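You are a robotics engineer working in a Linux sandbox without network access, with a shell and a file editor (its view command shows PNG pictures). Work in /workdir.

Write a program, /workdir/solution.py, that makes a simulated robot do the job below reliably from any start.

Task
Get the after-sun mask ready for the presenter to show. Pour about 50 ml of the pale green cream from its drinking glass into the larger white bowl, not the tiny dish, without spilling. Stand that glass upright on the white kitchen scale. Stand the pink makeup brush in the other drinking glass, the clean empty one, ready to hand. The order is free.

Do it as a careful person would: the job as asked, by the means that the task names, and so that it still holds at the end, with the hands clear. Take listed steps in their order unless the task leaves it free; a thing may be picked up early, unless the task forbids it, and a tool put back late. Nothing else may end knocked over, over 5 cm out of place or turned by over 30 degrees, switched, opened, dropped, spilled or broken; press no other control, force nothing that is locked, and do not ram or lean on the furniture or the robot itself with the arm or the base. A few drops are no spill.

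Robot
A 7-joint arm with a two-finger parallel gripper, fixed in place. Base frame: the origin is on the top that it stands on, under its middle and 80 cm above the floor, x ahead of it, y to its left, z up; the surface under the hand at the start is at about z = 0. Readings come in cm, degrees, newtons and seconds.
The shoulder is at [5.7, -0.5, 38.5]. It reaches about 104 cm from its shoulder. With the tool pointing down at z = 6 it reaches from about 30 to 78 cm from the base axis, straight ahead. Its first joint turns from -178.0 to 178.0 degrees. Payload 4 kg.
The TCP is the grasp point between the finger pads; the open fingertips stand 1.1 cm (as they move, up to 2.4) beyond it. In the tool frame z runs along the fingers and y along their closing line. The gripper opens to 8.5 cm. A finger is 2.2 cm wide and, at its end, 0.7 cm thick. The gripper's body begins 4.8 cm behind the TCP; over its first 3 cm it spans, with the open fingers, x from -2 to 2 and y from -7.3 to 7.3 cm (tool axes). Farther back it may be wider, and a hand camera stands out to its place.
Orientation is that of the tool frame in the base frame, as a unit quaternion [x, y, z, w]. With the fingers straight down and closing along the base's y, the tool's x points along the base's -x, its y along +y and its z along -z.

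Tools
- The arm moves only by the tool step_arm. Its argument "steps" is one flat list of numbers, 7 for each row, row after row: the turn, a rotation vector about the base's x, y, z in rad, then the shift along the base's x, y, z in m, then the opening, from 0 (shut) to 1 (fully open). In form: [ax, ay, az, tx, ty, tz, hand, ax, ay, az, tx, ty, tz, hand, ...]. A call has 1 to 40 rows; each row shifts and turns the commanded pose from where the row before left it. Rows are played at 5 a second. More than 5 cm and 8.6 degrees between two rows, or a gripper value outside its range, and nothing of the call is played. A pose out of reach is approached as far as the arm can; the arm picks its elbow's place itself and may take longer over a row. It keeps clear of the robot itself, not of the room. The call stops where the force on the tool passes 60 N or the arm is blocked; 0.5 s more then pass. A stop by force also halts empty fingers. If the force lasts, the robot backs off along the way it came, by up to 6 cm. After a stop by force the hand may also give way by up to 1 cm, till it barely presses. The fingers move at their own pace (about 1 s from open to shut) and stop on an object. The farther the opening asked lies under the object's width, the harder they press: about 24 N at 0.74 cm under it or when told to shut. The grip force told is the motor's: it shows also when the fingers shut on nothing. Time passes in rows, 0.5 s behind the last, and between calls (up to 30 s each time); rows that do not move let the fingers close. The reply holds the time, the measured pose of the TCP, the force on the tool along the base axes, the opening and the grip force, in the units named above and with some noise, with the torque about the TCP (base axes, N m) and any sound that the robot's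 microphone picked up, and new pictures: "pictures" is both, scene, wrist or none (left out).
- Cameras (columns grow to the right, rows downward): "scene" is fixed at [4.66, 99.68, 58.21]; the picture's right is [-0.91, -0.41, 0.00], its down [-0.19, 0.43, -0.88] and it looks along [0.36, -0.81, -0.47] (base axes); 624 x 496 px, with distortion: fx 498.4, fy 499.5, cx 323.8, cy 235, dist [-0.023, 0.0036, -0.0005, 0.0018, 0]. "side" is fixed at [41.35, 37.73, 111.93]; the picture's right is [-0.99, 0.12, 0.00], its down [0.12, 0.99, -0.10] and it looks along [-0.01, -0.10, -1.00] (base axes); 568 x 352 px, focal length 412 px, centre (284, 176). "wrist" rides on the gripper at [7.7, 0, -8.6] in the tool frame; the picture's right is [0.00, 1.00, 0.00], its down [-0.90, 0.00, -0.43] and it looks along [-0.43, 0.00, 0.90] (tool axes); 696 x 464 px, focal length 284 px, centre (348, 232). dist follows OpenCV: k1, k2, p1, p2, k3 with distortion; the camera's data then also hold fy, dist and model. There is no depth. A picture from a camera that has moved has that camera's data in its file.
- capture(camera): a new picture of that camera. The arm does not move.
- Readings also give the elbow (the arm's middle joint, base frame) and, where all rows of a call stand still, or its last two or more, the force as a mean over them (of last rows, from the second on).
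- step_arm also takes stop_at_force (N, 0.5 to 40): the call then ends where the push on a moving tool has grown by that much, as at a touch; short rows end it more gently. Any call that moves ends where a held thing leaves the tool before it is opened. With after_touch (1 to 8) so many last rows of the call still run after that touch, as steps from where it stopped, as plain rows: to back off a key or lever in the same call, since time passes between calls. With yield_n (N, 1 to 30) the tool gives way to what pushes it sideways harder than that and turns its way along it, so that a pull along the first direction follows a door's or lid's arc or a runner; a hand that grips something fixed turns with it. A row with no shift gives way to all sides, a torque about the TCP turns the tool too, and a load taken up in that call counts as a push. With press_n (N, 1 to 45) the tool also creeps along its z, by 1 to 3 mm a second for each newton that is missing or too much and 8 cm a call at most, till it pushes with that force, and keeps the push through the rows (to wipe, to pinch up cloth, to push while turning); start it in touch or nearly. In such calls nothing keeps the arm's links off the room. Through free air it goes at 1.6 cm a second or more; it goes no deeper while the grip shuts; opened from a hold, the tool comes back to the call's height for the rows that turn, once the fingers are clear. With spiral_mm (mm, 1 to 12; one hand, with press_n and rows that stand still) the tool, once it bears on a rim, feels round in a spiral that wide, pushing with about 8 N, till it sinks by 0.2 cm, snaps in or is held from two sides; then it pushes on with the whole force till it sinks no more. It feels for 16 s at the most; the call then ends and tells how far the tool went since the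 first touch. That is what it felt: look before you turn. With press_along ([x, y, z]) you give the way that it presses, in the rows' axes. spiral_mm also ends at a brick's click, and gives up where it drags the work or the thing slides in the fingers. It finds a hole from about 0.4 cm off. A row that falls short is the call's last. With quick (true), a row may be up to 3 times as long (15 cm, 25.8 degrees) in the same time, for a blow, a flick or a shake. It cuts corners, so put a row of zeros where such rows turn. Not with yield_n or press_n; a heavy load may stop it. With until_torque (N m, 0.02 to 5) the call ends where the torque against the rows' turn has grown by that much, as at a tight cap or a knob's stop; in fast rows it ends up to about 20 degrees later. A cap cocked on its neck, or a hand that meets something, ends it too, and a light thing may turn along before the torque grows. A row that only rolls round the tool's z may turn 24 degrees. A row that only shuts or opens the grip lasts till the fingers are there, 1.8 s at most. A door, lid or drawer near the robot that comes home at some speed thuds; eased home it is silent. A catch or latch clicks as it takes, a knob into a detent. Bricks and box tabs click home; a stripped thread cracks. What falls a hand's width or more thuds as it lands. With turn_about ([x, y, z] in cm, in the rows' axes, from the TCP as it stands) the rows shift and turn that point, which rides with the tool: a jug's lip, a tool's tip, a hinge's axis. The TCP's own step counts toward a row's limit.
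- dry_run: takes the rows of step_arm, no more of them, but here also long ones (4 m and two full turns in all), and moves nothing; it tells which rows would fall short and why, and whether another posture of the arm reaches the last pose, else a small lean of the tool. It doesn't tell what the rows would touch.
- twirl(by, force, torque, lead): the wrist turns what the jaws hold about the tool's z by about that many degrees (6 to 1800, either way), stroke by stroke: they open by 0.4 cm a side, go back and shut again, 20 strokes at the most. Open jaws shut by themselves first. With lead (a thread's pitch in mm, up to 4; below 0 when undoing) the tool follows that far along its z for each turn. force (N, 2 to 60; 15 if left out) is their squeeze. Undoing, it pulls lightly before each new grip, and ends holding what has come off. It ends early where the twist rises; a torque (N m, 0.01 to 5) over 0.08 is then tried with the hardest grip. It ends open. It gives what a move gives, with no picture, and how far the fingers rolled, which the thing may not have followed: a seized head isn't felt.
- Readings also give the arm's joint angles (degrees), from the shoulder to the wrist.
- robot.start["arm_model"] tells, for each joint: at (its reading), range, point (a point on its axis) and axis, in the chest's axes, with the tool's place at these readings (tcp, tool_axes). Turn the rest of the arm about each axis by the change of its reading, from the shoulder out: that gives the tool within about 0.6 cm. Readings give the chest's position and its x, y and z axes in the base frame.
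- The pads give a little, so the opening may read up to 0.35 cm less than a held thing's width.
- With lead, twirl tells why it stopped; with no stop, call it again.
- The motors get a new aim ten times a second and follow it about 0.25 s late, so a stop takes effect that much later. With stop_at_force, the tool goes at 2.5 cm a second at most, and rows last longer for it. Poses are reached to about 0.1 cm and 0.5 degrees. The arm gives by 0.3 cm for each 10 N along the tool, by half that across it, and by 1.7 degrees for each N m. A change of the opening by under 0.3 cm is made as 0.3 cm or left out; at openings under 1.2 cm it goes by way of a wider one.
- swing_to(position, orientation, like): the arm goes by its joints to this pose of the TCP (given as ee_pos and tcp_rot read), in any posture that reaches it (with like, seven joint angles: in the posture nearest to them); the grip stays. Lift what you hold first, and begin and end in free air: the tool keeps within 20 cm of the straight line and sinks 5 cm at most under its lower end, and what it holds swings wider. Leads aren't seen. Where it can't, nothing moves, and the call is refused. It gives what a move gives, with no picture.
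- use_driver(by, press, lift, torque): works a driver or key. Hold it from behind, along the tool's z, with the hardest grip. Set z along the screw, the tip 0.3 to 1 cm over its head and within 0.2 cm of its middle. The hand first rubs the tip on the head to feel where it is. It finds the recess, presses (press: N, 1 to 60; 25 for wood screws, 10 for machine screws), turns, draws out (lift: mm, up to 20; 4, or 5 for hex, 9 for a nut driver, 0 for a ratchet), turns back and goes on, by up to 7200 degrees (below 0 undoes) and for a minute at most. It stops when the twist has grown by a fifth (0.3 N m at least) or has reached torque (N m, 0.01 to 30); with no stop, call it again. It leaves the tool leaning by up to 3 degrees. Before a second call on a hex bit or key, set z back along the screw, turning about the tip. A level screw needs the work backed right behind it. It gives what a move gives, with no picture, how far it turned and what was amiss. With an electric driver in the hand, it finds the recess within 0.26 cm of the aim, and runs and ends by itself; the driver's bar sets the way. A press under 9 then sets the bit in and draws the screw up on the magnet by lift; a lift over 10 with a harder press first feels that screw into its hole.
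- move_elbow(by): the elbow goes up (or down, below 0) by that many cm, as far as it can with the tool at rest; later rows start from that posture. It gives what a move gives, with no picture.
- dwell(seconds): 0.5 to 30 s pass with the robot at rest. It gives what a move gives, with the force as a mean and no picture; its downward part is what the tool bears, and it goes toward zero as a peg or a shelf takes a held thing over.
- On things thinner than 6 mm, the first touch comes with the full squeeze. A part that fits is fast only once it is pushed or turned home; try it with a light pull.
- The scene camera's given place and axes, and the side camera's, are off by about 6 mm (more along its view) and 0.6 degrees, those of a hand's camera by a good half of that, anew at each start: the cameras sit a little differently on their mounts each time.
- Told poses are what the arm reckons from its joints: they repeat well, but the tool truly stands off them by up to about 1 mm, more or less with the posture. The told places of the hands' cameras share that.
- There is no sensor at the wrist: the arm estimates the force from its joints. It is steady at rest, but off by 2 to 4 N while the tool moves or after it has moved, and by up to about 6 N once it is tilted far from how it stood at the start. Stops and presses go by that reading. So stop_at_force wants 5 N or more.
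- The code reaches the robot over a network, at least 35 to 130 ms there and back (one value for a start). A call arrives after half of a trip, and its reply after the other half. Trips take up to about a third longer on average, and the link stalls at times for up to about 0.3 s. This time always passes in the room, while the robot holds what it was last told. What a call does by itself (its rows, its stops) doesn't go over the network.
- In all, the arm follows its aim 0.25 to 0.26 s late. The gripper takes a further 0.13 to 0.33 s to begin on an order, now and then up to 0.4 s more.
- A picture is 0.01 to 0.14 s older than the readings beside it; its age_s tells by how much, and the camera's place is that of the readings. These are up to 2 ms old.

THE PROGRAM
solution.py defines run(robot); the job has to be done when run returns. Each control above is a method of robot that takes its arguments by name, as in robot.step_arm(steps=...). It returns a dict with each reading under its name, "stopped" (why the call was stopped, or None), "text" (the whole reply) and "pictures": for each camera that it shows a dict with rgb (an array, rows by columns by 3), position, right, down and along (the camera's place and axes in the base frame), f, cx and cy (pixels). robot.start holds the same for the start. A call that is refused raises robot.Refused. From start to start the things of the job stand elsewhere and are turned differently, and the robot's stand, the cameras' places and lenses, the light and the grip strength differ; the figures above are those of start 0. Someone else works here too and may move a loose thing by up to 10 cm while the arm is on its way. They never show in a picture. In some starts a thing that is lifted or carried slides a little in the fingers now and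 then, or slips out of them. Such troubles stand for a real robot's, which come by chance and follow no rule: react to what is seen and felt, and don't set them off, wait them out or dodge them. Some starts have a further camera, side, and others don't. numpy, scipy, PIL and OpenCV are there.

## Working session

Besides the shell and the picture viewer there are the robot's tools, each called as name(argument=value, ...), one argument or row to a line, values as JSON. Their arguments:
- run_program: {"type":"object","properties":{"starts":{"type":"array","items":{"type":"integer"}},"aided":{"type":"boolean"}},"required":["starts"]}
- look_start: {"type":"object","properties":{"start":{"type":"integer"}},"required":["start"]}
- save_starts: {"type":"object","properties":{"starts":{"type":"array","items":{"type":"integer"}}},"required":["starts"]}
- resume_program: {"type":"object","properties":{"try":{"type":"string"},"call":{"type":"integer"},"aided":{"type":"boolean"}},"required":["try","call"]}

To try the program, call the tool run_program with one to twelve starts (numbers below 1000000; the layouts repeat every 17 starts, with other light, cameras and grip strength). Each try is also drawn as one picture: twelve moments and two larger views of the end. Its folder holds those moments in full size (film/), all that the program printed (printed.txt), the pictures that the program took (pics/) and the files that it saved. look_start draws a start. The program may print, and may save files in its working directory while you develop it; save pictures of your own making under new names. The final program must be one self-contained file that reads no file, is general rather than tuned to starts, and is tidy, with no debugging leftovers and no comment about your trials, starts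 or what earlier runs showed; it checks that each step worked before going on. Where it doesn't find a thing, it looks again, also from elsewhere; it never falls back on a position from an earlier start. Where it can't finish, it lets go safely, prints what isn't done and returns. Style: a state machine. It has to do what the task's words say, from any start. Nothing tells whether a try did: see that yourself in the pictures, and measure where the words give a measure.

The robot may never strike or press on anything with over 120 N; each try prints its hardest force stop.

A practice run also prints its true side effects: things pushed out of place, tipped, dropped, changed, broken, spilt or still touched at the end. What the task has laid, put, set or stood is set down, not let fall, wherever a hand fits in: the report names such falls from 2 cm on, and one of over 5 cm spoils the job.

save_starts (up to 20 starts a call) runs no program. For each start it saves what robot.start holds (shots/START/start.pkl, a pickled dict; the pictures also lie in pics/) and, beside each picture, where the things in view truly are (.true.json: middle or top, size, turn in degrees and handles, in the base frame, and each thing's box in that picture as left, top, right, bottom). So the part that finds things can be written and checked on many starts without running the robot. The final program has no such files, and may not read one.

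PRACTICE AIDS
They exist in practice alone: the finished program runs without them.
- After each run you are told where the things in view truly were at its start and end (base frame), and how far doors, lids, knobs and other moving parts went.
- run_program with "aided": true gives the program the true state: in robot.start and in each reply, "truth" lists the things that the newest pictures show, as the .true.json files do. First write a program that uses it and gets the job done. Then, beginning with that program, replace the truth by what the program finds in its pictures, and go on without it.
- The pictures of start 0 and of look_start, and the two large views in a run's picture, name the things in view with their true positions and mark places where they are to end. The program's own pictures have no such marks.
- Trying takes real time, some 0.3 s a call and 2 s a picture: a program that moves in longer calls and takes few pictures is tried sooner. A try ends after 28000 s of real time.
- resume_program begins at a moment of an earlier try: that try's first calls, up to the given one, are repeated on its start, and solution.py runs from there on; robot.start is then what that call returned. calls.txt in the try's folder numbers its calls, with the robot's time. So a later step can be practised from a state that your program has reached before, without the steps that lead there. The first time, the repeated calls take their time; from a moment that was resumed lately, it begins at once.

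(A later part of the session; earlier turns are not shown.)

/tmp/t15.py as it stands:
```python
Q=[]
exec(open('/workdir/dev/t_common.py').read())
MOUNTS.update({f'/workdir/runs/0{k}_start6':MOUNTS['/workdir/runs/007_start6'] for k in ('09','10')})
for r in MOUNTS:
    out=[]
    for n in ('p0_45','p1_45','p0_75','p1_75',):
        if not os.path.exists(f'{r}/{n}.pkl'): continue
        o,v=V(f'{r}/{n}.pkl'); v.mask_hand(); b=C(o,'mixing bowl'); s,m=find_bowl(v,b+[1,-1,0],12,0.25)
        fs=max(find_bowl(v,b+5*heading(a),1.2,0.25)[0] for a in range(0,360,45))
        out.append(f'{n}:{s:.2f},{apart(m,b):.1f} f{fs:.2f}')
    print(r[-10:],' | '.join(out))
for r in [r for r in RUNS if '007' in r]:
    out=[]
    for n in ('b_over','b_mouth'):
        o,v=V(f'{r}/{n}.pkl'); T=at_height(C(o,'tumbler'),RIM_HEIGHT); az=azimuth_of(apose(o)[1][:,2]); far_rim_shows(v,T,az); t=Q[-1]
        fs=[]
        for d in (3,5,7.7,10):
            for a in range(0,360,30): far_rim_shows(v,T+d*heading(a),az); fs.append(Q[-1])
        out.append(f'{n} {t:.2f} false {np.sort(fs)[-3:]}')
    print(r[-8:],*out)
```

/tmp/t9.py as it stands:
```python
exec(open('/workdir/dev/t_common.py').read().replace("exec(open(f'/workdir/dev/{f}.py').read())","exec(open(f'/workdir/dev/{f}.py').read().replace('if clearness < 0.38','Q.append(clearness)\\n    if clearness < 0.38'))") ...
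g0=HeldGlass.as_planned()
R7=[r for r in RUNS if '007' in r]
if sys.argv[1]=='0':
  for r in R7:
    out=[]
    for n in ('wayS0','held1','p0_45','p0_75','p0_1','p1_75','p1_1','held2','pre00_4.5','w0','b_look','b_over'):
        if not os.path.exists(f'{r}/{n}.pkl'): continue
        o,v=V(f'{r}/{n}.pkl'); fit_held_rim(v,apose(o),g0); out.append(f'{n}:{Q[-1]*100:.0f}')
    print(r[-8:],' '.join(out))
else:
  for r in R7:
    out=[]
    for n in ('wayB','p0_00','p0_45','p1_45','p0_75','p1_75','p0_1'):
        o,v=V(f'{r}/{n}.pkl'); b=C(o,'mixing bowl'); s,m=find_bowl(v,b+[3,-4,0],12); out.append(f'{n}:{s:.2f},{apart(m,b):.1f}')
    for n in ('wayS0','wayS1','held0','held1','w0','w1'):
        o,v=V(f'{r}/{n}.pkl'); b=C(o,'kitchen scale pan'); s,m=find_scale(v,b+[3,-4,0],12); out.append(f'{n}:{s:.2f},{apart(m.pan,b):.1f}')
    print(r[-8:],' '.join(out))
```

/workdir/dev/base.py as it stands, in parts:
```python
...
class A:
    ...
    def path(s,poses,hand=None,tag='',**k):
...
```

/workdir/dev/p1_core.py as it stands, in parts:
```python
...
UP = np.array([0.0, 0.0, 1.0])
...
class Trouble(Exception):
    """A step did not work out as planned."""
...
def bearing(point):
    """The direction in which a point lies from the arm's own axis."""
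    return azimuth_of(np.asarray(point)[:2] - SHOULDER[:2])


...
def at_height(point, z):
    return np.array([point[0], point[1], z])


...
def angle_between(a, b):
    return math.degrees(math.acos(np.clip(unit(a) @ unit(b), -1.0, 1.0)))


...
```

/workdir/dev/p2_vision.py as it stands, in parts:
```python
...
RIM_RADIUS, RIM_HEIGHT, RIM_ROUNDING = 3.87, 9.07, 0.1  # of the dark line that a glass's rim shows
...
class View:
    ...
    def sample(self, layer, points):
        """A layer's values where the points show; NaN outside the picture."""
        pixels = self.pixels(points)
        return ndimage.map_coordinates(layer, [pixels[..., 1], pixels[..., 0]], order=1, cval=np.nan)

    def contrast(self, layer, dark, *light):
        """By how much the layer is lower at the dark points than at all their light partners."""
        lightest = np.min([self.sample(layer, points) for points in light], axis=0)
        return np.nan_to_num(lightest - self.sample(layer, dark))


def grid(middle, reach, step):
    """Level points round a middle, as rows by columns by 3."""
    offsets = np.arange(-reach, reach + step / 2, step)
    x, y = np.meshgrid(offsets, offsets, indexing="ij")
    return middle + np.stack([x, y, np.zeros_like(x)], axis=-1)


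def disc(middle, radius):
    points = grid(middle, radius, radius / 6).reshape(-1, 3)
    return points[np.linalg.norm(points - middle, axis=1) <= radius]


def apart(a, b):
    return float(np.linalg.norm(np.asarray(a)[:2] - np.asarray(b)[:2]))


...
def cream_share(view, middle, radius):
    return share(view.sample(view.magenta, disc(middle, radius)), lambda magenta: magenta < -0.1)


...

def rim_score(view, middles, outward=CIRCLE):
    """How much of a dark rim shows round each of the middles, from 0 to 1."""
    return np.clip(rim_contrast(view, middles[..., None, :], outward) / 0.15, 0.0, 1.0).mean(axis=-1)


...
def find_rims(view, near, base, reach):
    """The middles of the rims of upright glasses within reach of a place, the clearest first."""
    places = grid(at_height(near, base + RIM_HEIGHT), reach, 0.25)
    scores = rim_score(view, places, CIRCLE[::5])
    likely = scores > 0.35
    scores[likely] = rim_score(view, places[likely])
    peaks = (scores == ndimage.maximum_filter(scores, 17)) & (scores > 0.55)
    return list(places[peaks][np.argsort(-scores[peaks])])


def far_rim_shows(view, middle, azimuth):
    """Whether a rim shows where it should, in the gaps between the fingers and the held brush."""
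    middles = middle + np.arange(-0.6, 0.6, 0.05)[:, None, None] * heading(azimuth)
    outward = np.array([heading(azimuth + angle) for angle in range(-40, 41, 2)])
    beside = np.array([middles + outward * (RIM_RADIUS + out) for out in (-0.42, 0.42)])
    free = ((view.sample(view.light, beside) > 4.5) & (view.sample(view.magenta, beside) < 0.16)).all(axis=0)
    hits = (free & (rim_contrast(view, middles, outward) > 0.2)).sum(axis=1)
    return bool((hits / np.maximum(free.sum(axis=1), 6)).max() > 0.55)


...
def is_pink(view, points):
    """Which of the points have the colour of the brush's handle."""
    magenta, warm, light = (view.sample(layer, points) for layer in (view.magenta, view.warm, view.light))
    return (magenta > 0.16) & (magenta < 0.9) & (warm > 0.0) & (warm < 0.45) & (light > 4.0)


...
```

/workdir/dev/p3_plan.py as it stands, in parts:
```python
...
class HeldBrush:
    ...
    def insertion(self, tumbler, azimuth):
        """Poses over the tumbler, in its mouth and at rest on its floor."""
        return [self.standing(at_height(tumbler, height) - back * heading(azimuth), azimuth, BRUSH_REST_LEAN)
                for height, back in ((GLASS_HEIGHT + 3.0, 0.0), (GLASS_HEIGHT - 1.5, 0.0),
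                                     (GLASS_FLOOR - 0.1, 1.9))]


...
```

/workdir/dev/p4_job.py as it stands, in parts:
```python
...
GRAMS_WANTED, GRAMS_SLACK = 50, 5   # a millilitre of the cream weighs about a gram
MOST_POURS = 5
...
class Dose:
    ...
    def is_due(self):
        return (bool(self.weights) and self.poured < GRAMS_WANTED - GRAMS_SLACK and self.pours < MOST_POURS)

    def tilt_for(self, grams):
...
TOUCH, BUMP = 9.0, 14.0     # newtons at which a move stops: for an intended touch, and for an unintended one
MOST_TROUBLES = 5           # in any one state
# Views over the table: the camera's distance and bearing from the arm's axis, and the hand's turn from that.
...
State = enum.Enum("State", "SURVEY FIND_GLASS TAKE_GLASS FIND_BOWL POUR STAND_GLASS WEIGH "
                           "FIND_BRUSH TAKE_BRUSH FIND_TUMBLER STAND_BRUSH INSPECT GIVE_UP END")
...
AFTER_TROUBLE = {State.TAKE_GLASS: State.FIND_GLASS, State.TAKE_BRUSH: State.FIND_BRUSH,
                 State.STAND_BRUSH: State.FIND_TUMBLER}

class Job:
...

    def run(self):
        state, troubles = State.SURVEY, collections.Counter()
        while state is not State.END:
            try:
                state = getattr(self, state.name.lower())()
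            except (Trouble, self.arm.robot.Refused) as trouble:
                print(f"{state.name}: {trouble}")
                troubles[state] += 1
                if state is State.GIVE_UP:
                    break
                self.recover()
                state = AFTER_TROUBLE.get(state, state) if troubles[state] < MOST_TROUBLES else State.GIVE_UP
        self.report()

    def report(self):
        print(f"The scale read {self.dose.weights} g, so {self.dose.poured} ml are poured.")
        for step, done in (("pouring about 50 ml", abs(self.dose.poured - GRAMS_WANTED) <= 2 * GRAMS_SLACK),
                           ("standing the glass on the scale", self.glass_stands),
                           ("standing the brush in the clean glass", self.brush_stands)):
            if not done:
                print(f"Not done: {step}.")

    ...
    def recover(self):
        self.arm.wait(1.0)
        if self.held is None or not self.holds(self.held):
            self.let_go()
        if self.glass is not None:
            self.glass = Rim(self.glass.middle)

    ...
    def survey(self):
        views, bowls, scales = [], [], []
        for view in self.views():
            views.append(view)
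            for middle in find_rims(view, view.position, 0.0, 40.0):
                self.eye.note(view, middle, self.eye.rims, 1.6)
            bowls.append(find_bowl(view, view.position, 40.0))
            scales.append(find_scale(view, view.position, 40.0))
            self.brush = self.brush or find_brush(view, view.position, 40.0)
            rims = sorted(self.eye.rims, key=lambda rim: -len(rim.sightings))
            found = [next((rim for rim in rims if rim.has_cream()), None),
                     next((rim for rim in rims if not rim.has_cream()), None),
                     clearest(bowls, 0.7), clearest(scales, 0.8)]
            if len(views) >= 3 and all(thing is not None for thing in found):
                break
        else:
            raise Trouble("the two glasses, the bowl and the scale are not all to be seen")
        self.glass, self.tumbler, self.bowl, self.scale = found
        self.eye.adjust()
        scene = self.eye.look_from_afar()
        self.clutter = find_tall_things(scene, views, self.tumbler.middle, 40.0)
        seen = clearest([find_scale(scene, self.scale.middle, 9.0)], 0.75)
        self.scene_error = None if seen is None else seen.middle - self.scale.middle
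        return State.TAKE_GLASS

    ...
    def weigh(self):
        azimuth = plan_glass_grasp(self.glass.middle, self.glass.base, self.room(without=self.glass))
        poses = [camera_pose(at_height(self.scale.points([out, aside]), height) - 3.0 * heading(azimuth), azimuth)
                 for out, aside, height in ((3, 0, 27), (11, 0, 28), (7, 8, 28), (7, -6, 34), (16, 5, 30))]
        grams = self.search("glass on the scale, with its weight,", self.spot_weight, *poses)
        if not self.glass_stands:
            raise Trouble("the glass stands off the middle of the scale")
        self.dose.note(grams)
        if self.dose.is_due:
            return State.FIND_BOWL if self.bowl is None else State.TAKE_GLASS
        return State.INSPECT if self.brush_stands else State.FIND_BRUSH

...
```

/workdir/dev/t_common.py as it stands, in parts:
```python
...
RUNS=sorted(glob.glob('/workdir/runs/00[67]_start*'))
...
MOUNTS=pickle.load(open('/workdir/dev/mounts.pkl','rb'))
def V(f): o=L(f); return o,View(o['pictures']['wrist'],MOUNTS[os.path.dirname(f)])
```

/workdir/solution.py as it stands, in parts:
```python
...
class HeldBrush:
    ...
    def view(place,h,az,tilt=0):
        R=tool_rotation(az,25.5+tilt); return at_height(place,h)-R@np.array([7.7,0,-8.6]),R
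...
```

```bash
cd /workdir; python3 - <<'E'
s=open('dev/p4_job.py').read()
s=s.replace("        return (bool(self.weights) and self.poured < GRAMS_WANTED - GRAMS_SLACK and self.pours < MOST_POURS)\n","""        \"\"\"Whether the newest weighing, with no pour after it, asks for more.\"\"\"
        return (bool(self.weights) and self.unweighed_tilt is None
                and self.poured < GRAMS_WANTED - GRAMS_SLACK and self.pours < MOST_POURS)
""")
s=s.replace("MOST_TROUBLES = 5           # in any one state","MOST_VISITS = 10            # to any one state")
a=s.index("    def run(self):"); b=s.index("    def report(self):")
s=s[:a]+'''    def run(self):
        state, visits = State.SURVEY, collections.Counter()
        while state is not State.END:
            visits[state] += 1
            if visits[state] > MOST_VISITS:
                state = State.GIVE_UP
            try:
                state = getattr(self, state.name.lower())()
            except (Trouble, self.arm.robot.Refused) as trouble:
                print(f"{state.name}: {trouble}")
                self.recover()
                state = AFTER_TROUBLE.get(state, state)
        self.report()

'''+s[b:]
s=s.replace("State.STAND_BRUSH: State.FIND_TUMBLER}","State.STAND_BRUSH: State.FIND_TUMBLER, State.GIVE_UP: State.END}")
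s=s.replace('''            raise Trouble("the glass stands off the middle of the scale")''','''            return State.TAKE_GLASS''')
open('dev/p4_job.py','w').write(s)
E
cat > dev/tail.py <<'E'


# ---- dev tail
import pickle, time as _time
_run = run
def run(robot):
    L = open('log.txt', 'w'); K = {}
    def log(*a): print(*a, file=L, flush=True)
    np.set_printoptions(precision=2, suppress=True, linewidth=200)
    class Proxy:
        start, Refused, n = robot.start, robot.Refused, 0
        def __getattr__(self, name):
            def call(**kw):
                t0 = _time.time()
                try: o = getattr(robot, name)(**kw)
                except robot.Refused as e:
                    log('  REFUSED', name, str(e)[:300]); raise
                Proxy.n += 1
                K.update({t['name']: t for t in o.get('truth', [])})
                if name == 'dry_run': log('  dry', o['text'][:200].replace('\n', ' '))
                elif name == 'capture':
                    o2 = dict(o); o2['arm'] = {k: v for k, v in job.arm.reply.items() if k not in ('pictures', 'truth')}; o2['K'] = dict(K); o2['mount'] = job.eye.mount.copy()
                    pickle.dump(o2, open(f'c{Proxy.n:03d}.pkl', 'wb')); log(f'  c{Proxy.n:03d}', kw['camera'])
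                elif o.get('stopped') or name == 'swing_to':
                    log(f'  {Proxy.n}', name, o['time'], o['ee_pos'], 'F', o['contact_force'], 'q', np.round(o['joint angles']).astype(int).tolist(), (o['stopped'] or '')[:90], f'{_time.time()-t0:.1f}s')
                return o
            return call
    job = Job(Proxy())
    def C(n): return np.array(K[n].get('centre', K[n].get('top')), float)
    def wrap(name, after=None):
        f = getattr(job, name)
        def g(*a, **k):
            if after is None: log(name.upper(), 't', job.arm.reply['time'], 'call', Proxy.n, 'w', job.arm.width)
            try: r = f(*a, **k)
            except Trouble as e:
                log('  TROUBLE', name, e); raise
            if after: log('  ' + name, after(*a, r=r))
            return r
        setattr(job, name, g)
    for s in State:
        if s is not State.END: wrap(s.name.lower())
    def grip(r):
        p, R = job.arm.pose; h = job.held; G = 'glass of mask cream'
        t = f"rim {h.rim} tilt {angle_between(R @ h.axis, UP):.1f} w {job.arm.width}"
        return t + (f" true {K[G]['tilt']} err {p + R @ (h.rim - 4.6 * h.axis) - C(G)}" if G in K else '')
    wrap('check_grip', grip)
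    wrap('drain', lambda plan, r: f"plan {plan[1] - bearing(plan[0]):.0f},{plan[2]} stiff {job.dose.stiff} tilt {job.dose.unweighed_tilt:.1f} pool {cream_share(r, at_height(plan[0], 1.0), 4.0):.2f}")
    wrap('spot_rim', lambda v, rim, *a, r: None if r is None else f"{r.middle} n{len(r.sightings)} mount {job.eye.mount}" + (f" err {min(apart(r.middle, C(n)) for n in ('glass of mask cream', 'tumbler') if n in K):.2f}" if K else ''))
    wrap('spot_weight', lambda v, r: r)
    wrap('check_brush', lambda az, r: f"tip {job.held.tip}")
    cs = job.check_scale
    fs = globals()['find_scale']
    def fs2(view, near, reach):
        r = fs(view, near, reach)
        if 'dist' in view.picture or reach < 20: log(f'  scale {r[0]:.2f} {apart(r[1].middle, near):.1f}')
        return r
    globals()['find_scale'] = fs2
    job.run()
    log('END', job.arm.reply['time'], job.dose.weights, 'clutter', len(job.clutter))
E
cat > dev/build.sh <<'E'
#!/bin/bash
cd /workdir; cat dev/p1_core.py dev/p2_vision.py dev/p3_plan.py dev/p4_job.py > solution.py
[ "$1" = dev ] && cat dev/tail.py >> solution.py
python3 -c "exec(open('solution.py').read())" && wc -l solution.py
E
chmod +x dev/build.sh; dev/build.sh dev
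cat > /tmp/t17.py <<'E'
exec(open('/workdir/dev/t_common.py').read())
for r in RUNS:
    out=[]
    for n in ('w0','w1','w2','hover00','pre00_8','pre00_4.5','pre10_8','pre10_4.5','b_end'):
        if not os.path.exists(f'{r}/{n}.pkl'): continue
        o,v=V(f'{r}/{n}.pkl'); g=C(o,G if n!='b_end' else 'tumbler'); base=1.8 if g[2]>5.5 else 0
        rs=[m for m in find_rims(v,g,base,14) if apart(m,g)<8]; out.append(n+':'+','.join(f'{rim_score(v,m):.2f}/{apart(m,g):.1f}' for m in rs)+(f" pink{is_pink(v,disc(at_height(g,9.07),3.4)).mean():.2f}" if n=='b_end' else ''))
    print(r[-8:],*out)
E
python3 /tmp/t17.py
```

```text
1364 solution.py
6_start1 w0:0.89/0.2 w1:0.74/0.2 w2:0.82/0.2 b_end:0.68/0.2 pink0.10
6_start2 w0:0.61/0.2 w1:0.60/0.2 w2:0.69/0.2 b_end:0.75/0.4 pink0.09
6_start3 w0:0.77/0.2 w1:0.95/0.2 w2:0.90/0.3 b_end:0.73/0.2 pink0.01
_start17 w0:0.95/0.0 w1:0.98/0.0 w2:0.94/0.0 hover00:1.00/0.0 pre00_8:0.62/0.0 pre00_4.5:0.65/0.0 pre10_8:0.63/0.0 pre10_4.5:0.63/0.0 b_end:0.78/0.0 pink0.23
7_start4 w0:0.98/0.4 w1:0.86/0.4 w2:0.84/0.4 hover00:0.93/0.2 pre00_8:0.93/0.2 pre00_4.5:0.99/0.2 pre10_8:0.84/0.4 pre10_4.5:0.95/0.4 b_end:0.62/0.4 pink0.20
7_start5 w0:0.75/0.0 w1:0.69/0.0 w2:0.93/0.0 hover00:0.78/0.2 pre00_8:0.88/0.2 pre00_4.5:0.88/0.2 pre10_8:0.76/0.0 pre10_4.5:0.73/0.0 b_end:0.80/0.0 pink0.20
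7_start6 w0:0.76/0.2 w1:0.71/0.0 w2:0.69/0.0 hover00:0.98/0.2 pre00_8:0.64/0.0 pre00_4.5:0.63/0.2 pre10_8:0.72/0.2 pre10_4.5:0.71/0.4 b_end:0.69/0.2 pink0.24
7_start7 w0:0.76/0.2 w1:0.93/0.2 w2:0.70/0.4 hover00:1.00/0.0 pre00_8:0.98/0.0 pre00_4.5:1.00/0.0 pre10_8:0.79/0.2 pre10_4.5:0.85/0.2 b_end:0.62/0.0 pink0.20
7_start8 w0:0.66/0.2 w1:0.62/0.2 w2:0.74/0.2 hover00:0.83/0.0 pre00_8:0.79/0.0 pre00_4.5:0.77/0.0 pre10_8:0.71/0.2 pre10_4.5:0.70/0.2 b_end:0.62/0.2 pink0.22
```

```bash
cd /workdir; cat > /tmp/t18.py <<'E'
exec(open('/workdir/dev/t_common.py').read())
if sys.argv[1]=='1':
    def rim_contrast(view, middles, outward):
        inner, *band, outer = (view.sample(view.light, middles + outward * (RIM_RADIUS + out)) for out in (-0.42, -0.09, 0.0, 0.09, 0.42))
        return np.nan_to_num(np.minimum(inner, outer) - np.min(band, axis=0))
T={};F={}
for r in RUNS:
    for n in ('s0','s1','s2','w0','w1','w2','hover00','pre00_8','pre00_4.5','pre10_8','pre10_4.5','b_end','b_look','b_lift0'):
        if not os.path.exists(f'{r}/{n}.pkl'): continue
        o,v=V(f'{r}/{n}.pkl'); g=C(o,G if n not in('b_end','b_lift0') else 'tumbler'); base=1.8 if g[2]>5.5 else 0
        places=grid(at_height(g,base+RIM_HEIGHT),40 if n[0]=='s' else 20,0.25)
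        sc=rim_score(v,places,CIRCLE[::5]); m=sc>0.35; sc[m]=rim_score(v,places[m])
        d=np.linalg.norm(places[...,:2]-g[:2],axis=-1); d2=np.minimum(*(np.linalg.norm(places[...,:2]-C(o,k)[:2],axis=-1) for k in (G,'tumbler')))
        k=n[0] if n[0] in 'swp' else n
        T.setdefault(k,[]).append(sc[d<1].max()); F.setdefault(k,[]).append(sc[d2>4].max())
for k in T: print(sys.argv[1],k,'true',np.sort(T[k])[:5],'false',np.sort(F[k])[-4:])
E
python3 /tmp/t18.py 0 > /tmp/a0 & python3 /tmp/t18.py 1 > /tmp/a1; wait; cat /tmp/a0 /tmp/a1
```

```text
0 s true [0.56 0.57 0.61 0.65 0.67] false [0.35 0.35 0.35 0.35]
0 w true [0.6  0.61 0.62 0.66 0.69] false [0.35 0.35 0.35 0.35]
0 b_end true [0.62 0.62 0.62 0.68 0.69] false [0.35 0.35 0.38 0.41]
0 hover00 true [0.78 0.83 0.93 0.98 1.  ] false [0.34 0.34 0.35 0.35]
0 p true [0.62 0.63 0.63 0.63 0.64] false [0.35 0.35 0.35 0.35]
0 b_look true [0.53 0.59 0.63 0.73 0.98] false [0.34 0.35 0.35 0.35]
0 b_lift0 true [0.   0.25 0.3  0.7  0.81] false [0.35 0.35 0.35 0.35]
1 s true [0.57 0.64 0.65 0.66 0.69] false [0.38 0.39 0.39 0.41]
1 w true [0.83 0.85 0.87 0.88 0.89] false [0.36 0.37 0.37 0.39]
1 b_end true [0.71 0.75 0.75 0.78 0.78] false [0.4  0.42 0.43 0.45]
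1 hover00 true [0.83 0.89 1.   1.   1.  ] false [0.35 0.35 0.35 0.35]
1 p true [0.63 0.69 0.78 0.8  0.83] false [0.35 0.35 0.37 0.4 ]
1 b_look true [0.55 0.6  0.72 0.73 1.  ] false [0.35 0.35 0.35 0.35]
1 b_lift0 true [0.   0.29 0.31 0.74 0.84] false [0.42 0.42 0.44 0.47]
```

```bash
cd /workdir; python3 - <<'E'
s=open('dev/p2_vision.py').read()
a=s.index('def rim_contrast'); b=s.index('def rim_score')
s=s[:a]+'''def rim_contrast(view, middles, outward):
    """By how much a supposed rim is darker than what lies on both sides of it."""
    inner, *band, outer = (view.sample(view.light, middles + outward * (RIM_RADIUS + out))
                           for out in (-0.42, -0.09, 0.0, 0.09, 0.42))
    return np.nan_to_num(np.minimum(inner, outer) - np.min(band, axis=0))


'''+s[b:]
a=s.index('\n    def contrast(self'); b=s.index('\n\ndef grid')
s=s[:a]+s[b:]
s=s.replace("(scores > 0.55)","(scores > 0.52)")
open('dev/p2_vision.py','w').write(s)
t=open('/tmp/t15.py').read()
t=t[:t.index('for r in MOUNTS:')]+t[t.index("for r in [r for r in RUNS"):]
t=t.replace("exec(open('/workdir/dev/t_common.py').read())","exec(open('/workdir/dev/t_common.py').read())\nimport inspect\nsrc=open('/workdir/dev/p2_vision.py').read(); a=src.index('def far_rim_shows'); b=src.index('class Rim:'); exec(src[a:b].replace('    return bool(','    Q.append((hits / np.maximum(free.sum(axis=1), 6)).max())\\n    return bool('))")
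open('/tmp/t15b.py','w').write(t)
t=open('/tmp/t9.py').read().replace('0.38','0.45'); open('/tmp/t9.py','w').write(t)
E
grep -n "\.contrast(" dev/p*.py; python3 /tmp/t15b.py > /tmp/a0 & python3 /tmp/t9.py 0 > /tmp/a1; wait; cat /tmp/a0 /tmp/a1; dev/build.sh dev
```

```text
_start17 b_over 0.92 false [0.23 0.33 0.83] b_mouth 0.89 false [0.2  0.36 0.38]
7_start4 b_over 0.85 false [0.17 0.5  0.67] b_mouth 1.00 false [0.33 0.33 0.5 ]
7_start5 b_over 1.00 false [0.67 0.67 1.  ] b_mouth 1.00 false [0.33 0.67 0.67]
7_start6 b_over 1.00 false [0.33 0.5  0.57] b_mouth 1.00 false [0.33 0.5  0.5 ]
7_start7 b_over 1.00 false [0.29 0.67 0.67] b_mouth 1.00 false [0.33 0.33 0.5 ]
7_start8 b_over 1.00 false [0.5  0.5  0.67] b_mouth 1.00 false [0.27 0.33 0.5 ]
_start17 wayS0:67 held1:62 p0_45:87 p0_75:76 p0_1:65 p1_75:78 p1_1:72 held2:59 pre00_4.5:34 w0:32 b_look:23 b_over:21
7_start4 wayS0:77 held1:87 p0_45:80 p0_75:68 p0_1:63 p1_75:76 p1_1:72 held2:82 pre00_4.5:78 w0:27 b_look:18 b_over:31
7_start5 wayS0:85 held1:75 p0_45:72 p0_75:68 p0_1:77 p1_75:75 p1_1:75 held2:70 pre00_4.5:38 w0:29 b_look:25 b_over:18
7_start6 wayS0:69 held1:75 p0_45:73 p0_75:57 p0_1:65 p1_75:70 p1_1:64 held2:59 pre00_4.5:34 w0:24 b_look:32 b_over:29
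7_start7 wayS0:71 held1:64 p0_45:69 p0_75:81 p0_1:67 p1_75:77 p1_1:68 held2:58 pre00_4.5:87 w0:28 b_look:25 b_over:21
7_start8 wayS0:71 held1:57 p0_45:61 p0_75:71 p0_1:73 p1_75:78 p1_1:70 held2:61 pre00_4.5:38 w0:28 b_look:27 b_over:20
1362 solution.py
```

```bash
cd /workdir; sed -i 's/6)).max() > 0.55)/6)).max() > 0.7)/' dev/p2_vision.py; dev/build.sh dev
```

```text
1362 solution.py
```

run_program(
  starts=[9],
  aided=true,
)

```text
start 9: the program ran to its end; ended at 235 s after 96 calls; force stops 0; side effects: none; picture: runs/011_start9/film.png
truly, at the start (base frame, cm): glass of mask cream middle [50.8, 31.2, 4.6], turned -55.0 degrees; mixing bowl middle [31.6, 17.8, 3.4], turned 123.0 degrees; kitchen scale pan top [60.3, 55.7, 1.8], turned -135.0 degrees; makeup brush middle [39.7, 43.4, 1.6], turned -7.0 degrees; tumbler middle [68.2, 32.4, 4.6], turned -122.0 degrees; blue badminton racket middle [49.2, -9.0, 1.5], turned 65.0 degrees; red badminton racket middle [64.6, 0.0, 1.0], turned -131.0 degrees; pink rugby ball middle [75.1, 20.2, 5.2], turned -132.0 degrees
truly, at the end (base frame, cm): glass of mask cream middle [60.5, 55.4, 6.4], turned -66.0 degrees; mixing bowl middle [31.6, 17.8, 3.4], turned 123.0 degrees; kitchen scale pan top [60.3, 55.7, 1.8], turned -135.0 degrees; makeup brush middle [70.1, 33.2, 8.6], turned 26.0 degrees; tumbler middle [68.5, 32.6, 4.6], turned -129.0 degrees; kitchen scale tare button middle [49.1, 59.1, 1.9], slid to -0.0 (shut 0.0, open 0.2); kitchen scale middle [59.0, 56.9, 0.9], turned -135.0 degrees; after sun lotion pump bottle pump middle [77.8, 59.4, 19.8], slid to -0.0 (shut 0.0, open 1.3); after sun lotion pump bottle middle [77.1, 58.7, 8.9], turned -135.0 degrees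; pink rugby ball middle [75.1, 20.2, 5.2], turned -132.0 degrees
truly, parts that move: kitchen scale tare button slides from 0 (shut) to 2 (open) mm: -0 at the start, -0 to -0 on the way, -0 at the end; after sun lotion pump bottle pump slides from 0 (shut) to 13 (open) mm: -0 at the start, -0 to -0 on the way, -0 at the end; touchpad slides from 0 (shut) to 1 (open) mm: -0 at the start, -0 to -0 on the way, -0 at the end; ctrl key slides from 0 (shut) to 1 (open) mm: -0 at the start, -0 to -0 on the way, -0 at the end; alt key slides from 0 (shut) to 1 (open) mm: -0 at the start, -0 to -0 on the way, -0 at the end; space key slides from 0 (shut) to 1 (open) mm: -0 at the start, -0 to -0 on the way, -0 at the end; shift key slides from 0 (shut) to 1 (open) mm: -0 at the start, -0 to -0 on the way, -0 at the end; fn key slides from 0 (shut) to 1 (open) mm: -0 at the start, -0 to -0 on the way, -0 at the end
The scale read [348, 301] g, so 47 ml are poured.
```

```bash
cd /workdir; cut -c1-230 runs/011_start9/log.txt | grep -v "^  c[0-9]"
```

```text
SURVEY t 0.0 call 0 w 8.53
  1 swing_to 12.5 [43.51, 53.01, 36.96] F [-0.1, 0.8, -0.7] q [67, 48, 1, 46, 24, 84, -86]  10.8s
  3 swing_to 20.6 [40.25, 28.79, 36.94] F [2.5, 1.1, -0.2] q [38, 6, -2, 114, 0, 35, 0]  6.3s
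  5 swing_to 28.6 [53.11, 19.58, 36.93] F [-1.0, 1.3, -0.1] q [6, 28, -2, 83, -26, 71, 97]  5.9s
  scale 1.00 1.1
TAKE_GLASS t 28.6 call 7 w 8.53
  9 swing_to 42.9 [50.33, 23.92, 28.98] F [3.8, 1.4, 0.5] q [-6, 41, -1, 112, 102, -67, -29]  9.4s
  spot_rim [51.03 31.19  9.07] n4 mount [ 0.47 -0.03  0.34  0.31 -0.03 -0.06] err 0.23
  spot_rim [51.04 31.17  9.07] n5 mount [ 0.38  0.21  0.51 -0.04 -0.22  0.01] err 0.24
  spot_rim [51.04 31.17  9.07] n6 mount [ 0.38  0.25  0.56 -0.1  -0.24  0.02] err 0.24
  check_grip rim [ 2.95  0.   -1.37] tilt 0.3 w 7.72 true 1 err [ 0.05 -0.16  0.07]
STAND_GLASS t 61.5 call 20 w 7.72
  check_grip rim [ 2.95  0.   -1.37] tilt 0.5 w 7.72 true 1 err [-0.07 -0.09  0.11]
  scale 1.00 0.4
  check_grip rim [ 2.95  0.   -1.37] tilt 0.0 w 7.72 true 1 err [-0.05 -0.05  0.12]
  26 step_arm 74.5 [60.9, 55.93, 7.86] F [2.1, 0.3, -3.0] q [29, 75, -10, 82, 41, -41, -8] stopped in row 14: the force on the tool changed by as much as was asked; the commanded po 7.0s
WEIGH t 78.2 call 28 w 8.53
  30 swing_to 84.9 [54.98, 53.74, 28.95] F [2.2, 0.5, -0.5] q [42, 47, -3, 63, -10, 47, 27]  4.7s
  scale 0.97 0.7
  spot_rim [61.17 55.97 10.87] n1 mount [ 0.37  0.25  0.51 -0.08 -0.25  0.04] err 0.27
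  spot_weight 348
TAKE_GLASS t 86.5 call 32 w 8.53
  35 swing_to 95.3 [58.13, 49.4, 29.03] F [3.7, 0.9, -0.6] q [31, 45, 1, 102, 53, -41, -29]  6.4s
  spot_rim [61.15 55.98 10.87] n2 mount [ 0.36  0.26  0.53 -0.07 -0.31  0.16] err 0.25
  spot_rim [61.14 56.02 10.87] n3 mount [ 0.37  0.28  0.58 -0.11 -0.31  0.15] err 0.24
  spot_rim [61.14 56.01 10.87] n4 mount [ 0.37  0.28  0.59 -0.12 -0.33  0.17] err 0.24
  check_grip rim [ 2.95  0.   -1.37] tilt 0.3 w 7.72 true 0 err [-0.02 -0.04  0.09]
POUR t 113.5 call 46 w 7.72
  check_grip rim [ 2.95  0.   -1.37] tilt 44.9 w 7.72 true 45 err [ 0.21 -0.08  0.04]
  check_grip rim [ 2.95  0.   -1.37] tilt 62.3 w 7.72 true 62 err [ 0.18 -0.11  0.02]
  check_grip rim [ 2.95  0.   -1.37] tilt 84.6 w 7.72 true 85 err [ 0.1  -0.08  0.02]
  drain plan 110,1 stiff False tilt 85.0 pool 0.95
STAND_GLASS t 149.0 call 55 w 7.72
  check_grip rim [ 2.95  0.   -1.37] tilt 0.3 w 7.72 true 1 err [ 0.02 -0.04 -0.03]
  scale 0.97 1.2
  check_grip rim [ 2.95  0.   -1.37] tilt 0.1 w 7.72 true 0 err [-0.05  0.01 -0.02]
  61 step_arm 164.9 [60.54, 55.42, 7.76] F [2.8, -0.4, -0.7] q [31, 76, 0, 77, 59, -48, -26] stopped in row 14: the force on the tool changed by as much as was asked; the commanded po 10.0s
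WEIGH t 168.6 call 63 w 8.53
  65 swing_to 177.4 [55.55, 52.72, 29.02] F [2.3, 1.7, -0.5] q [40, 48, -1, 61, -17, 51, 43]  9.8s
  scale 0.98 0.6
  spot_rim [60.76 55.4  10.87] n1 mount [ 0.36  0.29  0.57 -0.11 -0.34  0.18] err 0.26
  spot_weight 301
FIND_BRUSH t 179.0 call 67 w 8.53
  69 swing_to 184.8 [36.63, 40.11, 29.0] F [0.6, 1.2, -1.2] q [54, 18, 2, 117, -2, 16, 2]  5.7s
TAKE_BRUSH t 184.8 call 70 w 8.53
  72 swing_to 191.0 [42.33, 43.03, 29.0] F [-0.1, 1.4, -0.8] q [46, 44, 1, 63, -8, 79, -50]  5.9s
STAND_BRUSH t 210.6 call 82 w 1.88
  dry every row is in reach
  check_brush tip [-10.02   0.01   3.9 ]
  check_brush tip [-10.07  -0.04   3.92]
INSPECT t 228.3 call 91 w 3.52
  93 swing_to 232.8 [57.55, 26.8, 29.03] F [-0.4, 2.2, -2.9] q [26, 25, -2, 118, -2, -8, 3]  4.8s
  spot_rim [68.47 32.43  9.07] n4 mount [ 0.3   0.38  0.49 -0.13 -0.47  0.33] err 0.17
  95 swing_to 234.8 [49.12, 43.65, 28.98] F [3.2, 0.8, -1.8] q [44, 30, -1, 119, -1, -20, 2]  2.1s
  spot_rim [60.68 55.37 10.87] n2 mount [ 0.26  0.36  0.51 -0.12 -0.53  0.32] err 0.18
END 234.8 [348, 301] clutter 72
```

View /workdir/runs/011_start9/film.png

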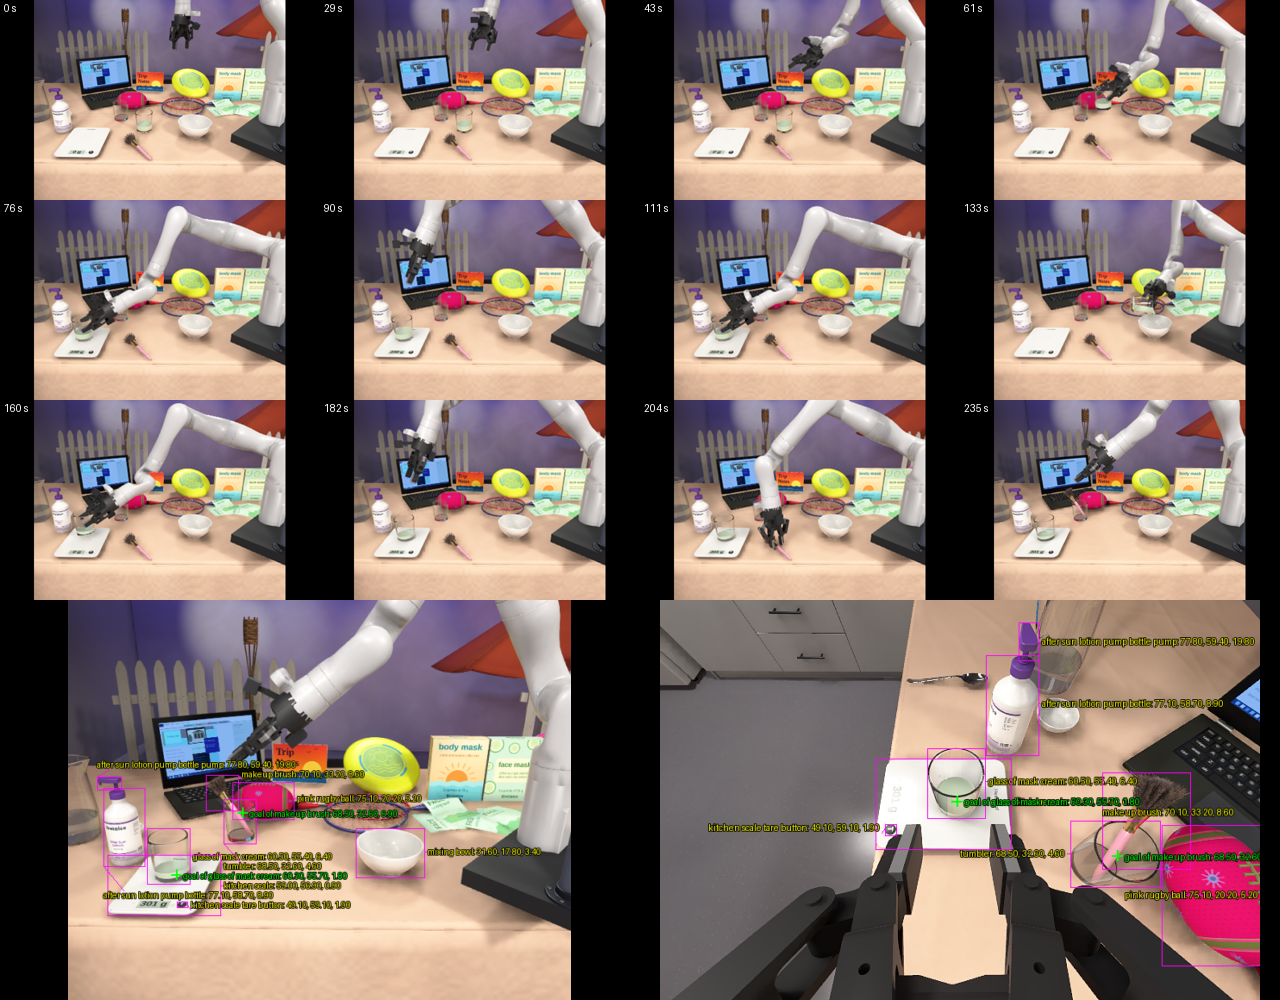

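```bash
cd /workdir; sed -i 's/(GLASS_FLOOR - 0.1, 1.9)/(GLASS_FLOOR + 0.3, 1.9)/' dev/p3_plan.py; dev/build.sh dev
```

```text
1362 solution.py
```

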